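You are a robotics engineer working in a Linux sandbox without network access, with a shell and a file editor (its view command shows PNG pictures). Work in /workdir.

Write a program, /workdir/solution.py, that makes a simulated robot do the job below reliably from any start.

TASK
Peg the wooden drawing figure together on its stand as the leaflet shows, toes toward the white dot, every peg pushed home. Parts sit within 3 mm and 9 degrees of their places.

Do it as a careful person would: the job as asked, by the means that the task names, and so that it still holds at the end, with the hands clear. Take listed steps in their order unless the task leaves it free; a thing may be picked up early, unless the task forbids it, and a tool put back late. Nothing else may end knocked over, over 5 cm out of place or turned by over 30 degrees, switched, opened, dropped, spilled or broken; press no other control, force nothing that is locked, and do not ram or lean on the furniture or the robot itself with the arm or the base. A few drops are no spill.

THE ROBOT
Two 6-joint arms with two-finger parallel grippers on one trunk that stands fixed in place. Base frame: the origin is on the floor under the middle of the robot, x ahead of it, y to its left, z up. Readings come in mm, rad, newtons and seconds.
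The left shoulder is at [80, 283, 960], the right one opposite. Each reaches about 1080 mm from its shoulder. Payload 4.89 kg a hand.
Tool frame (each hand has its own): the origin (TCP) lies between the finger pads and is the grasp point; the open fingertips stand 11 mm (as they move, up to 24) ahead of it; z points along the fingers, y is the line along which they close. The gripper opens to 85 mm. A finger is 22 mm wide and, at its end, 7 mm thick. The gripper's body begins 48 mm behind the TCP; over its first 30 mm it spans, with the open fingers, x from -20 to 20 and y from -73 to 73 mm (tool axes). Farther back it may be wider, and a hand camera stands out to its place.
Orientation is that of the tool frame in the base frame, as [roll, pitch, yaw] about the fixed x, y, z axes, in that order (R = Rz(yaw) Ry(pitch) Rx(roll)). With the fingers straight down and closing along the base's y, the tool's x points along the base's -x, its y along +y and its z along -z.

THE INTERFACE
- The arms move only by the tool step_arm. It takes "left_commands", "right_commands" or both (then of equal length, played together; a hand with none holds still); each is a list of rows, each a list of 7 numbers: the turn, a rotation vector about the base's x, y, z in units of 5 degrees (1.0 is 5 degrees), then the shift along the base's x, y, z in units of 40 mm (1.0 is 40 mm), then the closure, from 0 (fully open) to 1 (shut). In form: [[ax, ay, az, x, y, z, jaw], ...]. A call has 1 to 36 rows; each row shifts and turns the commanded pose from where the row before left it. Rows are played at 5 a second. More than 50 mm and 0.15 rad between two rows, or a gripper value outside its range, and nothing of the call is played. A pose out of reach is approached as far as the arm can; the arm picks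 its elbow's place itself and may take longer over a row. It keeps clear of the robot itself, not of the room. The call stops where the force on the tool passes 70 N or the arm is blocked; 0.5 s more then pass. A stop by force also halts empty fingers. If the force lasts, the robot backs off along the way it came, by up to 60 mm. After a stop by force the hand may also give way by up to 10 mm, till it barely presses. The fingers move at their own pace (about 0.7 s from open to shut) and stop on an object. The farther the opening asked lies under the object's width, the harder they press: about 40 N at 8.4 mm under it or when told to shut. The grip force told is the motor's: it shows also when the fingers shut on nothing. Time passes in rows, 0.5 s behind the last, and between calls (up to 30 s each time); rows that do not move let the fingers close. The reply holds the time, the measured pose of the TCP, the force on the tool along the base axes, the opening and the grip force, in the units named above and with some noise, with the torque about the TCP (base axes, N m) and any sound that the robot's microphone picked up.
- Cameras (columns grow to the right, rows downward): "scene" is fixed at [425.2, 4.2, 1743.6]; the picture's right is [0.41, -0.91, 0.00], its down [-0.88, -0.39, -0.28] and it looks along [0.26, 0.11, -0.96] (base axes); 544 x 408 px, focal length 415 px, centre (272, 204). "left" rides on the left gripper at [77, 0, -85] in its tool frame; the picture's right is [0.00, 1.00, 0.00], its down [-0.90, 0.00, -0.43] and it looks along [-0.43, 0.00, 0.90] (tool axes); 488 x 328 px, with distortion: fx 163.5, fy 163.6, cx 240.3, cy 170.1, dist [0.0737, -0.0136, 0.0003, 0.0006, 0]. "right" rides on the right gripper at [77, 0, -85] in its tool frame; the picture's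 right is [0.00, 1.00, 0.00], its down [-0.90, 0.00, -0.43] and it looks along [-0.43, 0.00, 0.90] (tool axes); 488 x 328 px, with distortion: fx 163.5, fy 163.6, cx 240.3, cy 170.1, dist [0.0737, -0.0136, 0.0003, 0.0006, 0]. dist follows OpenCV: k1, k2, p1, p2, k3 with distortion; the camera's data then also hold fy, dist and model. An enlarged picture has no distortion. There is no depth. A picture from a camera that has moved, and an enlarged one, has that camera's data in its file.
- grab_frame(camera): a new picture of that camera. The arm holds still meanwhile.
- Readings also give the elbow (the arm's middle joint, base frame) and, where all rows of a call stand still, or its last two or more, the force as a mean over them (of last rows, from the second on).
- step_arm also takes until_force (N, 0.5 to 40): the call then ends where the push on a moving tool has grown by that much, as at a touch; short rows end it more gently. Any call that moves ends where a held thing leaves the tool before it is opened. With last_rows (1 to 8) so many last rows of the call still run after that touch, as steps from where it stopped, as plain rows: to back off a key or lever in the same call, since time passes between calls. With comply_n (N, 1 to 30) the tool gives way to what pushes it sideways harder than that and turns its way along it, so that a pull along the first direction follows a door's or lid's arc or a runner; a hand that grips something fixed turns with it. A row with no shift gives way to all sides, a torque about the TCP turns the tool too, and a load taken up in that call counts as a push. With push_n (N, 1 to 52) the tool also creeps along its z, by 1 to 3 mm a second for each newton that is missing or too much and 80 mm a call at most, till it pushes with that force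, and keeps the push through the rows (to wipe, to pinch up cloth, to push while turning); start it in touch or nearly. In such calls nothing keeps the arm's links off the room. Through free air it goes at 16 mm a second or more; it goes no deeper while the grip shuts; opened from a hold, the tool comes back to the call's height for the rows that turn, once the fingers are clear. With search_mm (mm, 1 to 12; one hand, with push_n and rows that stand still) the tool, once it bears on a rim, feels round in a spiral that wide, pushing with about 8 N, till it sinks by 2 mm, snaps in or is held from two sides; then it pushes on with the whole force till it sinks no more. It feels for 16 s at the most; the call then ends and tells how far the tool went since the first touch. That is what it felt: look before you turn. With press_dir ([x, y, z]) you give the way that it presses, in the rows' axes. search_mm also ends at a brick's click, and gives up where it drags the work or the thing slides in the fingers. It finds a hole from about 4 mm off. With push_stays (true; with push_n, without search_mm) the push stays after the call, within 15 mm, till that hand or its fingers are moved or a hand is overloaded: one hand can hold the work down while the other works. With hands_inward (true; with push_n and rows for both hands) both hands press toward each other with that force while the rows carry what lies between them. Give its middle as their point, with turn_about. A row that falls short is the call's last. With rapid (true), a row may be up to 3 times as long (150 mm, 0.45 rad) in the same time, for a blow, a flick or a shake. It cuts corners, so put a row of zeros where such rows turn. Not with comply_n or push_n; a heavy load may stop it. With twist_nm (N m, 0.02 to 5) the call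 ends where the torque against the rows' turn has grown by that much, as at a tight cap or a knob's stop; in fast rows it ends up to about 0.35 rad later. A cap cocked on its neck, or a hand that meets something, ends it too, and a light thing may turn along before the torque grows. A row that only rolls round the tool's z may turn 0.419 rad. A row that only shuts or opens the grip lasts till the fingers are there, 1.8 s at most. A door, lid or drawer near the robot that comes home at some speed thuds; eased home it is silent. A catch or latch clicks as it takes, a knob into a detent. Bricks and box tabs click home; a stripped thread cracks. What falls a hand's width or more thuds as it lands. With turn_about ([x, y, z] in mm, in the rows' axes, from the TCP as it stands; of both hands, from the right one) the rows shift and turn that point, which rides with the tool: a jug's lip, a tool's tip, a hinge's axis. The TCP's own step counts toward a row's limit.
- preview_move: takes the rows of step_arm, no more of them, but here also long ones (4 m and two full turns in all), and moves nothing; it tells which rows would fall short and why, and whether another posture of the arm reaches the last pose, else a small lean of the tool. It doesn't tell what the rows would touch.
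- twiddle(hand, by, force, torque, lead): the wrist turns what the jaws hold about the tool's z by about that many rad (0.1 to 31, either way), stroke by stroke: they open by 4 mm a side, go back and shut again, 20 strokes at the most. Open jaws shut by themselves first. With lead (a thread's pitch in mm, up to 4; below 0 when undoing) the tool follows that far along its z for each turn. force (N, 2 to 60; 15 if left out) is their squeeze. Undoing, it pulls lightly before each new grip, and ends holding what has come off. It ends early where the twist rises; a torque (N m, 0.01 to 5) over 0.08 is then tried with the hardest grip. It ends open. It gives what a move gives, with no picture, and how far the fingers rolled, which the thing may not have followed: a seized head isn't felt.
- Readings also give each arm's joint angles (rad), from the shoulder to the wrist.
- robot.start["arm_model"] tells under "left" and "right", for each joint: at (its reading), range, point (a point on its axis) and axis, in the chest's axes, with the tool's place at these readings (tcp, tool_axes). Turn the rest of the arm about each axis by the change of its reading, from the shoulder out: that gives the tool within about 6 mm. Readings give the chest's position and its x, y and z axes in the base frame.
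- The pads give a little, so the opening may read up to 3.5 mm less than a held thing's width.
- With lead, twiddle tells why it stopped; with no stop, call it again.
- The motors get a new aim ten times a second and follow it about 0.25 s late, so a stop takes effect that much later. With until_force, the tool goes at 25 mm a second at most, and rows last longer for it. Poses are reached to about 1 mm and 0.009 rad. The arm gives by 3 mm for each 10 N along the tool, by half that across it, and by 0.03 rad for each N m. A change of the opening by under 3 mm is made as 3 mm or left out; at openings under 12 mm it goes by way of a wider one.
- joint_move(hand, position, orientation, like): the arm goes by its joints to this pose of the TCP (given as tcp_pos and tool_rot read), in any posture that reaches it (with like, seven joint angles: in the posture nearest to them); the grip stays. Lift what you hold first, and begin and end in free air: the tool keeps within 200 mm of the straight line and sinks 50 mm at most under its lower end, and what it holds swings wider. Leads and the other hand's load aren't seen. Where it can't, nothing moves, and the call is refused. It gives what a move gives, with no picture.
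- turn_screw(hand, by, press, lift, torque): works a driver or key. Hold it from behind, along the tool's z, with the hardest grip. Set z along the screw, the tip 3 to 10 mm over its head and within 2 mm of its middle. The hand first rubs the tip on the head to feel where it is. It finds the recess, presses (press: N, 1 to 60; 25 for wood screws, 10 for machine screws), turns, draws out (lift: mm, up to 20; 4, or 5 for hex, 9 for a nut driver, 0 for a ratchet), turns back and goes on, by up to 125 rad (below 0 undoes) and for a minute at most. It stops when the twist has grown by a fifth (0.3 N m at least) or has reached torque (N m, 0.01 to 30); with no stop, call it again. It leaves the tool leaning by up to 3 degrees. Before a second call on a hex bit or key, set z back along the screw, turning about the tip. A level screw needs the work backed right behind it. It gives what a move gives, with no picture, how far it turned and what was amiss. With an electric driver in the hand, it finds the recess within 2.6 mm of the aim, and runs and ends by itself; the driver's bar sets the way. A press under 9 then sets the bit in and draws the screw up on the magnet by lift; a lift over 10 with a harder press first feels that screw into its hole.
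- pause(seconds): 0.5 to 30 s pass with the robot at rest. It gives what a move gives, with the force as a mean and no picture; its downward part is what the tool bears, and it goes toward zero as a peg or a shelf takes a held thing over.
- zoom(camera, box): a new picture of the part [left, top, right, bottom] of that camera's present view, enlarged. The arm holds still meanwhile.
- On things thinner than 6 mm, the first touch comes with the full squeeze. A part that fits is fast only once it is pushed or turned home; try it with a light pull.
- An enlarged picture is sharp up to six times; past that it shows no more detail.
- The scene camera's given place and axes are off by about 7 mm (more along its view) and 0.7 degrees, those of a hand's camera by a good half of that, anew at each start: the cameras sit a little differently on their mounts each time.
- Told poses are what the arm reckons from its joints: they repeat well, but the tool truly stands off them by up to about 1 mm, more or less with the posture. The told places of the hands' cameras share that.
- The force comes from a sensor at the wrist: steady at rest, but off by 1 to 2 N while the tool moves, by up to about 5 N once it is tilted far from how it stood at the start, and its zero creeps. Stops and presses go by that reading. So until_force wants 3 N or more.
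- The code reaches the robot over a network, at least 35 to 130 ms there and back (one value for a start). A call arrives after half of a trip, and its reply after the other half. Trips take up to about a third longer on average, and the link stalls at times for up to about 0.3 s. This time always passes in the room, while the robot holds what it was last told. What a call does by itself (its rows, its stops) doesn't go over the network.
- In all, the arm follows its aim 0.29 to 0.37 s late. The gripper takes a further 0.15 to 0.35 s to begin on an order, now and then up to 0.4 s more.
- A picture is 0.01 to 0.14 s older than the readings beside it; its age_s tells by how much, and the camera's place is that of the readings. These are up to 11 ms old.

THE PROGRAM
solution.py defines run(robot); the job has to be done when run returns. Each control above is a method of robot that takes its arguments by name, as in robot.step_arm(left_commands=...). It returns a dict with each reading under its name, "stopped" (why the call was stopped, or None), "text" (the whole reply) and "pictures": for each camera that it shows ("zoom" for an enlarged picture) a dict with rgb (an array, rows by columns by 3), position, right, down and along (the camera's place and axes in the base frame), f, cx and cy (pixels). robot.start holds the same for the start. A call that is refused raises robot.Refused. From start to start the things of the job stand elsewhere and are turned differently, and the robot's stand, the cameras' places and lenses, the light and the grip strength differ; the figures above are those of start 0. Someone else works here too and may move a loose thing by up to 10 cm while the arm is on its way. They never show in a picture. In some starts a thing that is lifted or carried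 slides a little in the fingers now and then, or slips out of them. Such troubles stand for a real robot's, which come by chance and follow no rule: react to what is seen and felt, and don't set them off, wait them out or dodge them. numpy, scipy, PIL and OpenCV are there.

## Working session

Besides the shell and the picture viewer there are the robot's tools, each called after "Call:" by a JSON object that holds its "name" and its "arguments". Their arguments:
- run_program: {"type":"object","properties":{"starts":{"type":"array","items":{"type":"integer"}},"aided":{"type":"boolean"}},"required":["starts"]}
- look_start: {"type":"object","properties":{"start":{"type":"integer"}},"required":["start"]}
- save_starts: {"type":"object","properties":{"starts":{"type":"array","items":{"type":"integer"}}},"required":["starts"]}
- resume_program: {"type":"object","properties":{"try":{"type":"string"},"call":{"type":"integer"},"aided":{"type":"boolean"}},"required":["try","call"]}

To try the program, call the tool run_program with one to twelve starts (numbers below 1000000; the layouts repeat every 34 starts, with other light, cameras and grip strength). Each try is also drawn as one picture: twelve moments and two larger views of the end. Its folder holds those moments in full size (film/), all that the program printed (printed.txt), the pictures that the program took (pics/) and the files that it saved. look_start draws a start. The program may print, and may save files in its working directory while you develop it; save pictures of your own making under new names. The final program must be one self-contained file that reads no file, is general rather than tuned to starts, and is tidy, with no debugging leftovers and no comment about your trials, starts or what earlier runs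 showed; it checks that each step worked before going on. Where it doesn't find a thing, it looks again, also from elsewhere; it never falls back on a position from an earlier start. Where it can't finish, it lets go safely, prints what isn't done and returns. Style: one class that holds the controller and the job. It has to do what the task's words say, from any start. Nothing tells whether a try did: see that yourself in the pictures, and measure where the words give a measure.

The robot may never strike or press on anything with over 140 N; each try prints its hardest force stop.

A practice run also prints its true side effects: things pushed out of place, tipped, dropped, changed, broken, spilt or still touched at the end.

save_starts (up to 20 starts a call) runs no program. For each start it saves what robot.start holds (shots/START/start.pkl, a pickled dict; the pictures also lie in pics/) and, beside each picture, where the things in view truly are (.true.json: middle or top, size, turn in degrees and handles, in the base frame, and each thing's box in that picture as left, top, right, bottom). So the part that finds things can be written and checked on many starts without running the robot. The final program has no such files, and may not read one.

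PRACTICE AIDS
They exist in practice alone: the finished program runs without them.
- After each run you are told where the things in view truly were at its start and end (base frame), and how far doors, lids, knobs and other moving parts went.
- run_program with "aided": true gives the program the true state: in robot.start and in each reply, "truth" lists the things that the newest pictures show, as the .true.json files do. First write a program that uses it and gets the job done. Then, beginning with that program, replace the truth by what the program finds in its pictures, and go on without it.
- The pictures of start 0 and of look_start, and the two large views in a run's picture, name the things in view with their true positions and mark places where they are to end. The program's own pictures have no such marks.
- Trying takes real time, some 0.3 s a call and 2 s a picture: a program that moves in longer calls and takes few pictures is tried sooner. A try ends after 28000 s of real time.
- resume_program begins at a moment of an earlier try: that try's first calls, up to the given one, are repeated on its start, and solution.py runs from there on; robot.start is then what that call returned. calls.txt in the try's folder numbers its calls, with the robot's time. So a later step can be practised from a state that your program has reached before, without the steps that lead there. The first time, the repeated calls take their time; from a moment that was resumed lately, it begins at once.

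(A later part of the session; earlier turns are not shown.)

```bash
cd /workdir/dev; cat p1_geometry.py p2_arm.py
```

```text
"""Pegs the wooden drawing figure together on its stand. Lengths are in mm, angles in rad."""
import functools
import itertools
from types import SimpleNamespace

import cv2
import numpy as np
from scipy import ndimage, sparse
from scipy.spatial import ConvexHull, cKDTree
from scipy.spatial.transform import Rotation

X, Y, Z = np.eye(3)
ORIGIN = np.zeros(3)
rad = np.radians


# ---------------------------------------------------------------- poses (4 x 4 matrices)

def norm(v):
    return np.sqrt(np.einsum("...i,...i", v, v))


def cross(a, b):
    return a[..., [1, 2, 0]] * b[..., [2, 0, 1]] - a[..., [2, 0, 1]] * b[..., [1, 2, 0]]


def unit(v):
    v = np.asarray(v, float)
    return v / np.maximum(norm(v), 1e-12)[..., None]


def frame(axes=np.eye(3), origin=(0, 0, 0)):
    axes, origin = np.asarray(axes, float), np.asarray(origin, float)
    T = np.zeros(np.broadcast_shapes(axes.shape[:-2], origin.shape[:-1]) + (4, 4))
    T[..., :3, :3], T[..., :3, 3], T[..., 3, 3] = axes, origin, 1
    return T


def shift(v):
    return frame(origin=v)


def spin(rotvec):
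    rotvec = np.array(rotvec, float)
    return frame(Rotation.from_rotvec(rotvec.reshape(-1, 3)).as_matrix().reshape(rotvec.shape + (3,)))


def inv(T):
    return np.linalg.inv(T)


def apply(T, points):
    """Points (m, 3) under one pose or many: (..., m, 3)."""
    return points @ np.swapaxes(T[..., :3, :3], -1, -2) + T[..., None, :3, 3]


def point(T, p):
    return T[..., :3, :3] @ np.asarray(p, float) + T[..., :3, 3]


def turn_between(A, B):
    """The rotation vector, in base axes, that turns pose A into pose B."""
    return Rotation.from_matrix(B[..., :3, :3] @ np.swapaxes(A[..., :3, :3], -1, -2)).as_rotvec()


def nudged(T, twist, centre):
    """Pose T turned by twist[:3] about the point centre and shifted by twist[3:]."""
    return shift(centre + twist[..., 3:]) @ spin(twist[..., :3]) @ shift(-centre) @ T


def swing(a, b):
    """The least turn that takes direction a to direction b."""
    axis = cross(a, b)
    angle = np.arctan2(norm(axis), a @ b)
    return spin(angle * unit(axis if norm(axis) > 1e-9 else cross(a, np.array([0.6, 0.8, 0.1]))))


def angle_between(a, b):
    return np.arccos(np.clip((unit(a) * unit(b)).sum(-1), -1, 1))


def bearing(azimuth, elevation=0.0):
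    azimuth, elevation = np.broadcast_arrays(azimuth, elevation)
    return np.stack([np.cos(azimuth) * np.cos(elevation), np.sin(azimuth) * np.cos(elevation),
                     np.sin(elevation)], -1)


def grid(*axes):
    return np.stack(np.meshgrid(*axes, indexing="ij"), -1).reshape(-1, len(axes)).astype(float)


def among(item, items):
    return any(item is one for one in items)


def without(item, items):
    return [one for one in items if one is not item]


def thinned(points, cell):
    return points[np.unique(np.floor(points / cell).astype(int), axis=0, return_index=True)[1]]


# ---------------------------------------------------------------- the kit

LIGHT, BROWN, RED, MAHOGANY, WHITE, DARK = range(6)
PEG = 10.0                      # length of every peg
HIP = 12.5                      # half the distance between the legs
STAND_HEIGHT, BOARD_HEIGHT, RACK_HEIGHT = 20.0, 8.0, 12.0
BOARD = np.array([165.0, 380.0])                # half the size of the felt board
RACK_PLACES = grid((-89, 6, 101), (-235, 235), [RACK_HEIGHT])       # on the board
SHOULDERS = [shift([29.05 * s, 0, 38.4]) @ spin(rad(30) * s * Y) @ shift(7 * Z) for s in (-1, 1)]
CIRCLE = bearing(np.arange(32) * np.pi / 16)
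ANY_TURN = spin(np.arange(24)[:, None] * Z * np.pi / 12)


def loft(*rings):
    """Points on level circles, each given as (height, radius)."""
    return np.concatenate([radius * CIRCLE + height * Z for height, radius in rings])


def oval(flatness, *rings):
    return loft(*rings) * [1, flatness, 1]


def ball(height, radius, low, high):
    """A ball on the z axis, cut off flat at the heights low and high."""
    ends = np.arcsin(np.clip((np.array([low, high]) - height) / radius, -0.999, 0.999))
    return loft(*[(height + radius * np.sin(a), radius * np.cos(a)) for a in np.linspace(*ends, 11)])


def rounded(corners, radius):
    return (corners[:, None] + radius * unit(grid(*[(-1, -0.4, 0.4, 1)] * 3))).reshape(-1, 3)


def solid(points, paint=LIGHT):
    """A convex piece of a thing."""
    hull = ConvexHull(points)
    points = points[hull.vertices]
    centre = (points.min(0) + points.max(0)) / 2
    return SimpleNamespace(points=points, paint=paint, facing=None, centre=centre,
                           radius=norm(points - centre).max(),
                           planes=np.unique(hull.equations.round(4), axis=0))


def mark(points, facing, paint, owner=0):
    """A flat convex patch on piece number owner; its rim shows from the side it is facing."""
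    return SimpleNamespace(points=points, paint=paint, owner=owner,
                           facing=np.broadcast_to(facing, points.shape))


def hole(mouth, owner):
    """The bore of a peg hole, where it begins under the countersink."""
    return mark(apply(mouth, loft((-1.3, 2.52))), unit(Z - CIRCLE) @ mouth[:3, :3].T, DARK, owner)


def peg(x=0.0):
    return solid(loft((-PEG, 1.65), (1.2 - PEG, 2.55), (0, 2.55)) + x * X)


def depth_in(piece, points):
    return -(points @ piece.planes[:, :3].T + piece.planes[:, 3]).max(-1)


def make_shape(pieces, fold=0, sockets=(), grips=(), rims=(), cell=2.0):
    """fold: in how many turns about z the thing looks the same (0: round).

    grips: (a point between the pads, the closing direction, a cost), in the thing's own axes.
    rims: more points, beyond the pieces, that the fingers have to reckon with.
    """
    solids = [piece for piece in pieces if piece.facing is None]
    corners = np.concatenate([piece.points for piece in solids])
    low, high = corners.min(0), corners.max(0)
    cells = grid(*[np.arange(-n, n + 1) * cell for n in np.ceil((high - low) / 2 / cell)]) + (low + high) / 2
    depths = np.stack([depth_in(piece, cells) for piece in solids])
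    inside, nearest = depths.max(0) > 0, depths.argmax(0)
    skin = [thinned(corners, cell), *rims]
    for k, piece in enumerate(solids):
        near = cells[(nearest == k) & (np.abs(depths[k]) < cell / 2)]
        plane = piece.planes[(near @ piece.planes[:, :3].T + piece.planes[:, 3]).argmax(1)]
        skin.append(near - plane[:, :3] * ((near * plane[:, :3]).sum(1) + plane[:, 3])[:, None])
    around = grid(*[np.arange(a - 8, b + 8, 2.5) for a, b in zip(low, high)])
    apart = cKDTree(np.concatenate(skin)).query(around)[0]
    outside = np.max([depth_in(piece, around) for piece in solids], 0) < 0
    paints = np.array([piece.paint for piece in solids])[nearest[inside]]
    centre = cells[inside].mean(0)
    hull = ConvexHull(corners)
    return SimpleNamespace(
        pieces=pieces, fold=fold, sockets=list(sockets), grips=list(grips), centre=centre,
        corners=corners[hull.vertices], skin=np.concatenate(skin), core=cells[inside], paints=paints,
        halo=around[outside & (apart > 4) & (apart < 7)],
        radius=norm(corners - centre).max(), volume=inside.sum() * cell ** 3,
        turns=ANY_TURN[::24 // (fold or 24)],
        rests=resting_ways(hull, centre, fold))


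def resting_ways(hull, centre, fold):
    """The directions, in a thing's own axes, that can point up when it lies at rest; lowest first."""
    planes = hull.equations
    heights = -(planes[:, :3] @ centre + planes[:, 3])
    feet = centre + heights[:, None] * planes[:, :3]
    stable = (feet @ planes[:, :3].T + planes[:, 3]).max(1) < 0.005
    ways = []
    for up in -planes[stable, :3][np.argsort(heights[stable])]:
        if fold == 0:
            up = np.array([0, np.hypot(up[0], up[1]), up[2]])
        elif fold == 2 and up @ [0.3, 1, 0] < 0:
            up = up * [-1, -1, 1]
        if all(angle_between(up, known) > rad(17) for known in ways):
            ways.append(up)
    return ways


def lies_steady(shape, up):
    """Whether the thing, lying with that direction up, would have to rise to tip over."""
    ups = unit(up + 0.25 * apply(swing(Z, up), CIRCLE)) if shape.fold else point(spin([-0.25 * X, 0.25 * X]), up)
    heights = ((shape.centre - shape.corners) @ np.r_[[up], ups].T).max(0)
    return heights[1:].min() > heights[0] + 0.1


def limb(rings, joint, length):
    """A turned limb with a peg below and a ball, given as (height, radius), on top."""
    mouth, belly = shift(length * Z), max(rings, key=lambda ring: ring[1])[0]
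    pieces = [solid(loft(*rings)), solid(ball(*joint, rings[-1][0] - 1, length), BROWN), peg(), hole(mouth, 1)]
    return make_shape(pieces, 0, [mouth], [(belly * Z, Y, 0), (0.45 * belly * Z, Y, 1), (joint[0] * Z, Y, 1.5), (belly * Z, Z, 1.5)])


def make_kit():
    def top(height):
        return shift(height * Z)

    def mirrored(rows):
        return np.array([(s * x, y, z) for x, y, z in rows for s in (-1, 1)], float)

    slots = [shift(s * HIP * X) for s in (-1, 1)]
    sole = mirrored([(x, y, z) for x, y in ((4.65, -5.75), (6.8, 19.4), (1.75, 23.95)) for z in (0, 7.05)])
    sole = rounded(sole, 1.8)
    sole[:, 2] = np.maximum(sole[:, 2], 0)
    tenon = grid((-3.95, 3.95), (-4.85, 16.95), (-PEG, 0))
    palm = mirrored([(x, y, z) for x, z in ((3.1, 2.1), (5.45, 10.1), (4.6, 18.1), (3.1, 23.9)) for y in (-1.95, 1.95)])
    return {
        "stand": make_shape(
            [solid(loft((-16.1, 62.1), (-3.05, 62.1), (0, 58.2)), BROWN),
             mark(loft((0.28, 6.1)) + 48.1 * Y, Z, WHITE),
             *[mark(apply(slot, grid((-4.13, 4.13), (-5.13, 17.13), [0])), Z, DARK) for slot in slots]],
            1, [top(0.6) @ slot for slot in slots], cell=4.0),
        "rack": make_shape([solid(grid((-20, 20), (-105, 105), (-RACK_HEIGHT, 0)), MAHOGANY)], 2, cell=4.0),
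        "foot": make_shape(
            [solid(sole), solid(ball(14.2, 7.55, 8, 20), BROWN), solid(tenon), hole(top(20), 1)],
            1, [top(20)],
            [(10 * Y + 4.5 * Z, X, 0.6), (14.5 * Z, X, 2), (14.5 * Z, Y, 2), (5 * Z, Z, 2),
             *[(9 * Y + (4.5 + 3 * up) * Z, unit(Y + 0.09 * side * X), 0.7 * abs(side) + 0.6 * up)
               for up, side in grid((0, 1), (-1, 0, 1))]]),
        "shin": limb([(0, 5.3), (20.5, 7.2), (32.3, 8.15), (43, 6.5)], (49.4, 7.4), 55),
        "thigh": limb([(0, 6.45), (26.2, 10.3), (36, 10.5), (43, 10), (46.5, 7.3)], (52.35, 9.1), 60),
        "pelvis": make_shape(
            [solid(oval(0.64, (0, 19.15), (4, 22.6), (13, 22.1), (24, 18.1), (28, 14.2))),
             peg(-HIP), peg(HIP), hole(top(28), 0)],
            2, [top(28)], [(8 * Z, Y, 0), (8 * Z, X, 1), (9 * Z, Z, 2)]),
        "waist": make_shape(
            [solid(ball(8.8, 11.45, 0, 18), BROWN), peg(), hole(top(18), 0)],
            0, [top(18)], [(8.8 * Z, Y, 0), (4 * Z, Z, 2), *[(8.8 * Z, unit(Y + s * Z), 1) for s in (-0.5, 0.5)]]),
        "chest": make_shape(
            [solid(oval(0.68, (0, 13.3), (14, 19.3), (33, 21.6), (41, 19.55), (44, 14.1))),
             *[solid(apply(mouth, ball(-7, 8.45, -16, 0)), BROWN) for mouth in SHOULDERS],
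             peg(), hole(top(44), 0), hole(SHOULDERS[0], 1), hole(SHOULDERS[1], 2)],
            2, [top(44), *SHOULDERS],
            [(31 * Z, Y, 0), (15 * Z, X, 1.5), (40 * Z, X, 1), (17 * Z, Z, 2)],
            [apply(mouth, loft((0, 7.9))) for mouth in SHOULDERS]),
        "neck": make_shape(
            [solid(loft((0, 7.55), (4.3, 5.8))), solid(loft((4.3, 5.8), (14, 6.65))), peg(), hole(top(14), 1)],
            0, [top(14)], [(12 * Z, Y, 0), (5 * Z, Y, 0.3), (2 * Z, Z, 2)]),
        "head": make_shape(
            [solid(loft((0, 5.65), (5, 9.55), (15, 12.55), (21, 13.05), (27, 11.8), (30, 9))),
             peg(), hole(top(30), 0)],
            0, [top(30)], [(20 * Z, Y, 0), (10 * Z, Z, 2)]),
        "beret": make_shape(
            [solid(loft((0, 11.7), (3.4, 17.45), (7.2, 17.45), (11.1, 13), (12.4, 3)), RED),
             solid(loft((12, 2.2), (15.6, 1.2)), RED), peg()],
            0, [], [(5.3 * Z, Y, 0)]),
        "upper arm": limb([(0, 5.8), (13.9, 7.65), (24.8, 7.05), (32.7, 5.7)], (38.7, 6.6), 43),
        "forearm": limb([(0, 5.3), (10.5, 6.2), (18, 5.6), (25.1, 4.95)], (30.55, 5.87), 34),
        "hand": make_shape([solid(rounded(palm, 2.15)), peg()], 2, [], [(14 * Z, Y, 0), (11 * Z, X, 1), (8 * Z, Z, 2)]),
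    }


KIT = make_kit()
# The leaflet's steps: the part, how many of it, and the part that it is pegged into.
STEPS = [("foot", 2, "stand"), ("shin", 2, "foot"), ("thigh", 2, "shin"), ("pelvis", 1, "thigh"),
         ("waist", 1, "pelvis"), ("chest", 1, "waist"), ("neck", 1, "chest"), ("head", 1, "neck"),
         ("beret", 1, "head"), ("upper arm", 2, "chest"), ("forearm", 2, "upper arm"), ("hand", 2, "forearm")]


def thing(kind, T, shape=None):
    return SimpleNamespace(kind=kind, shape=shape or KIT[kind], T=T)


def middle(body):
    return point(body.T, body.shape.centre)


def put(bodies, poses):
    for body, T in zip(bodies, poses):
        body.T = T


def astride(thighs, like):
    """The pelvis's place on the two thighs, turned about as the pose like."""
    tops = [point(thigh.T, thigh.shape.sockets[0][:3, 3]) for thigh in thighs]
    x = unit(tops[1] - tops[0]) * np.sign((tops[1] - tops[0]) @ like[:3, 0])
    y = unit(cross(Z, x))
    return frame(np.stack([x, y, cross(x, y)], 1), np.mean(tops, 0))


# ---------------------------------------------------------------- the arms

SIDE = {"left": 1.0, "right": -1.0}
OTHER = {"left": "right", "right": "left"}
OPEN = 85.3                                     # the widest opening of the fingers
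TIGHT = 1.0                                     # the least gap that the fingers leave to other things
JOINT_LOW = np.array([-2.0, -1.2, 0.3, -1.05, 0.33, -2.97])
JOINT_HIGH = np.array([2.0, 1.8, 2.7, 4.66, 2.81, 2.97])
PARKED = np.array([-0.5, -0.15, 1.75, 1.6, np.pi / 2, -0.5])


def forward(hand, q):
    """The tool's pose, and the links as (from, to, radius), for joint angles (..., 6)."""
    s = SIDE[hand]
    out = bearing(-s * q[..., 0])
    across = s * cross(out, Z)
    lift, bend, pitch, wrist, roll = (a[..., None] for a in (
        q[..., 1], q[..., 1] + q[..., 2], q[..., 1] + q[..., 2] - q[..., 3], q[..., 4], s * q[..., 5]))
    shoulder = np.array([60, 420 * s, 960.0]) + 0 * out
    elbow = shoulder + 425 * (np.sin(lift) * out + np.cos(lift) * Z)
    cuff = elbow + 392 * (np.sin(bend) * out + np.cos(bend) * Z)
    link = np.cos(pitch) * out - np.sin(pitch) * Z
    knuckle = cuff + 134 * across
    centre = knuckle + 100 * link
    z = np.cos(wrist) * across - s * np.sin(wrist) * cross(across, link)
    x = -np.cos(roll) * link + np.sin(roll) * cross(z, link)
    tool = frame(np.stack([x, cross(z, x), z], -1), centre + 242 * z)
    links = [(shoulder + 138 * across, elbow + 138 * across, 68, 6), (elbow, cuff, 52, 8),
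             (cuff - 20 * across, knuckle, 48, 4), (knuckle - 25 * link, centre, 48, 4),
             (centre - 25 * z, centre + 95 * z, 47, 4)]
    return tool, links


def inverse(hand, tool):
    """Joint angles for tool poses (..., 4, 4), and how far they stay from their limits (< 0: no)."""
    s = SIDE[hand]
    x, z = tool[..., :3, 0], tool[..., :3, 2]
    centre = tool[..., :3, 3] - 242 * z - [60, 420 * s, 960]
    reach = np.sqrt(np.maximum(centre[..., 0] ** 2 + centre[..., 1] ** 2 - 134 ** 2, 1))
    azimuth = np.arctan2(centre[..., 1], centre[..., 0]) + s * np.arctan2(134, reach)
    out = bearing(azimuth)
    left = cross(Z, out)
    link = unit(cross(z, left))
    pitch = np.arctan2(-link[..., 2], (link * out).sum(-1))
    ahead, up = reach - 100 * np.cos(pitch), centre[..., 2] + 100 * np.sin(pitch)
    bend = np.arccos(np.clip((ahead ** 2 + up ** 2 - 425 ** 2 - 392 ** 2) / (2 * 425 * 392), -1, 1))
    lift = np.arctan2(ahead, up) - np.arctan2(392 * np.sin(bend), 425 + 392 * np.cos(bend))
    q = np.stack([-s * azimuth, lift, bend, (lift + bend - pitch + 1.335) % (2 * np.pi) - 1.335,
                  np.arccos(np.clip(-s * (z * left).sum(-1), -1, 1)),
                  s * np.arctan2((cross(link, x) * z).sum(-1), -(link * x).sum(-1))], -1)
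    return q, np.minimum(q - JOINT_LOW, JOINT_HIGH - q).min(-1)


def sweep(hand, start, stop, speed=1.0):
    """The tool's poses, row by row, as the joints turn evenly from start to stop at that share of the full speed."""
    fine = forward(hand, np.linspace(start, stop, 41))[0]
    pace = max(norm(turn_between(fine[:-1], fine[1:])).max() / 0.14,
               norm(np.diff(fine[:, :3, 3], axis=0)).max() / 46, np.abs(stop - start).max() / 40 / 0.17)
    return forward(hand, np.linspace(start, stop, int(40 * pace / speed) + 2)[1:])[0]


def fingertip(gap):
    """How far the fingertips stand ahead of the TCP."""
    return np.sqrt(58.5 ** 2 - (gap / 2 - 5.5) ** 2) - 34.4


@functools.lru_cache(64)
def gripper_balls(gap):
    """Balls (x, y, z, radius) that fill the gripper, in the tool's axes."""
    half, tip = gap / 2, fingertip(gap)
    elbow = np.array([half + 23, tip - 50])
    crank = np.array([64 - 4 * (1 - gap / OPEN), -86 + 23 * (1 - gap / OPEN)])
    side = [grid((-10.5, -5, 0, 5, 10.5), (half + 0.5, half + 6.5), [tip - 0.5], [0.5]),
            grid((-7.5, -2.5, 2.5, 7.5), [half + 3.6], tip - np.arange(3.6, 38, 5), [3.6]),
            grid((-4.5, 0, 4.5), [half + 9.2], [tip - 9.7], [3.1]),
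            grid((-3, 3), [half + 8.2], tip - np.array([15, 21, 27, 33]), [5.4]),
            grid((-9, 0, 9), (half + 7, half + 21), [tip - 47], [9.5]),
            grid((-9, 9), [0.6 * half + 8], [tip - 60], [10.5]),
            *[grid((-7, 7), [y], [z], [11]) for y, z in np.linspace(elbow, crank, 5)[1:]],
            grid([0], (14, 38), (-68, -85), [22]),
            grid([-42], [7], (-94, -111), [16.5])]
    body = [[0, 0, -118, 45], [52, 0, -114, 14], [82, 0, -99, 24]]
    return np.concatenate(side + [balls * [1, -1, 1, 1] for balls in side] + [body])


def arm_balls(hand, q, gap, load=None):
    """Centres (..., m, 3) and radii (m) of balls that fill the arm, its gripper and the points load."""
    tool, links = forward(hand, q)
    balls = gripper_balls(gap)
    if load is not None:
        balls = np.concatenate([balls, np.c_[load, np.ones(len(load))]])
    centres = [apply(tool, balls[:, :3])] + [np.moveaxis(np.linspace(a, b, n), 0, -2) for a, b, _, n in links]
    return np.concatenate(centres, -2), np.concatenate([balls[:, 3]] + [[r] * n for _, _, r, n in links])


def sight_clearance(eye, points, centres, radii):
    """By how much the lines from eye (..., 3) to points (n, 3) pass the balls: (..., n)."""
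    rays, offsets = points - eye[..., None, :], centres - eye[..., None, :]
    lengths = (rays ** 2).sum(-1)[..., None]
    dots = rays @ np.swapaxes(offsets, -1, -2)
    along = np.clip(dots / lengths, 0, 1)
    squares = (offsets ** 2).sum(-1)[..., None, :] - 2 * along * dots + along ** 2 * lengths
    return (np.sqrt(np.maximum(squares, 0)) - radii).min(-1, initial=1e3)


def ball_gaps(centres, radii, fixed, fixed_radii):
    """The least gap between each set of balls (n, m, 3) and the fixed balls."""
    keep = fixed_radii > 3
    fixed, fixed_radii = fixed[keep], fixed_radii[keep]
    squares = (centres ** 2).sum(-1)[..., None] - 2 * centres @ fixed.T + (fixed ** 2).sum(-1)
    return (np.sqrt(np.maximum(squares, 0)) - radii[:, None] - fixed_radii).min((1, 2), initial=1e3)


def make_cloud(points, cell=10.0):
    """Points to keep clear of: all of them, a few of them, and a map of how far they are at the least."""
    corner = points.min(0) - 100
    empty = np.ones(((points.max(0) + 100 - corner) / cell).astype(int), bool)
    empty[tuple(((points - corner) / cell).astype(int).T)] = False
    return SimpleNamespace(fine=cKDTree(points, compact_nodes=False), coarse=cKDTree(thinned(points, 4), compact_nodes=False),
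                           corner=corner, cell=cell, distances=cell * (ndimage.distance_transform_edt(empty) - 1.74))


def cloud_gaps(cloud, centres, radii, enough):
    """The least gap, up to enough (n), between each set of balls (n, m, 3) and the cloud."""
    cells = ((centres - cloud.corner) / cloud.cell).astype(int).clip(0, np.array(cloud.distances.shape) - 1)
    at_least = cloud.distances[cells[..., 0], cells[..., 1], cells[..., 2]] - radii
    for low, high, tree, slack in ((27, 70, cloud.coarse, 2), (6, 27, cloud.coarse, 1.5), (0, 6, cloud.fine, 0)):
        rows, balls = np.nonzero((at_least < enough[:, None]) & (enough > -3)[:, None] & (radii > low) & (radii <= high))
        bound = high + slack + max(enough.max(), 1)
        np.minimum.at(enough, rows, tree.query(centres[rows, balls], distance_upper_bound=bound)[0] - radii[balls] - slack)
    return enough


def ways_to_hold(shape):
    """Poses of the tool, in a part's own axes, in which the pads grip it; with width and cost, the best first."""
    holds = []
    for centre, closing, cost in shape.grips:
        endwise = closing[2] > 0.9
        down = Y if endwise else unit(closing * closing[2] - Z)
        if endwise:
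            leans = np.arange(0, 360 / shape.fold, 30) if shape.fold else [0]
        else:
            leans = np.arange(-135 if shape.fold == 1 else 0, 136, 7.5 if shape.fold == 2 else 15)
        for lean, depth, aside in grid(leans, (2.5, 5, 11, 18), (-7, 0, 7)):
            z = point(spin(rad(lean) * closing), down)
            axes = np.stack([cross(closing, z), closing, z], 1)
            skin = (shape.skin - centre) @ axes + [aside, 0, -depth]
            beyond = np.maximum(np.abs(skin[:, 0]) - 11, skin[:, 2])
            pinched, nearby = skin[(beyond < -0.5) & (skin[:, 2] > -37)], skin[beyond < 2.5]
            width, mid = np.ptp(pinched[:, 1]), (pinched[:, 1].min() + pinched[:, 1].max()) / 2
            sides = [pinched[s * (pinched[:, 1] - mid) > width / 2 - 0.5][:, ::2] for s in (-1, 1)]
            bite = min(np.minimum(11 - np.abs(side[:, 0]), -side[:, 1]).max() for side in sides)
            flare = np.ptp(nearby[:, 1]) - width
            if width > OPEN - 6 or flare > 1.2 or bite < 3.2 or norm(sides[0][:, None] - sides[1]).min() > 0.15 * width + 1:
                continue
            tool = frame(axes, centre + axes @ [-aside, mid, depth - fingertip(width)])
            balls = gripper_balls(round(width) + 7)
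            balls = balls[balls[:, 3] > 4]
            if (norm(apply(inv(tool), shape.skin[::3])[:, None] - balls[:, :3]) - balls[:, 3]).min() > 2:
                contact = centre + axes @ ([-aside, mid, depth] + np.insert(np.concatenate(sides).mean(0), 1, 0))
                price = (cost + 0.06 * abs(aside) + 3 / depth + flare + 0.02 * norm(contact - shape.centre)
                         + 0.3 * (lean / 90) ** 2 * (not endwise))
                holds += [(tool @ spin(turn * Z), width, contact, price) for turn in (0, np.pi)]
    layout = [("tool", float, (4, 4)), ("width", float), ("contact", float, 3), ("cost", float)]
    return np.array(sorted(holds, key=lambda hold: hold[3]), layout).view(np.recarray)




def clear_of_ground(shape, holds, up):
    """Which of the holds keep the gripper off the level ground on which the part rests with that direction up."""
    ups, clear = up @ shape.turns[:, :3, :3], np.zeros(len(holds), bool)
    for width in np.unique(holds.width.round()):
        some, balls = holds.width.round() == width, gripper_balls(width)
        heights = apply(holds.tool[some], balls[:, :3]) @ ups.T - balls[:, 3:]
        clear[some] = (heights.min(1) > (shape.corners @ up).min() + TIGHT).any(1)
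    return clear


def repriced(holds, extra):
    """The holds with extra costs, the best first; those that cost too much are left out."""
    holds = holds.copy()
    holds.cost += extra
    return holds[np.argsort(holds.cost)[:np.isfinite(holds.cost).sum()]]
```

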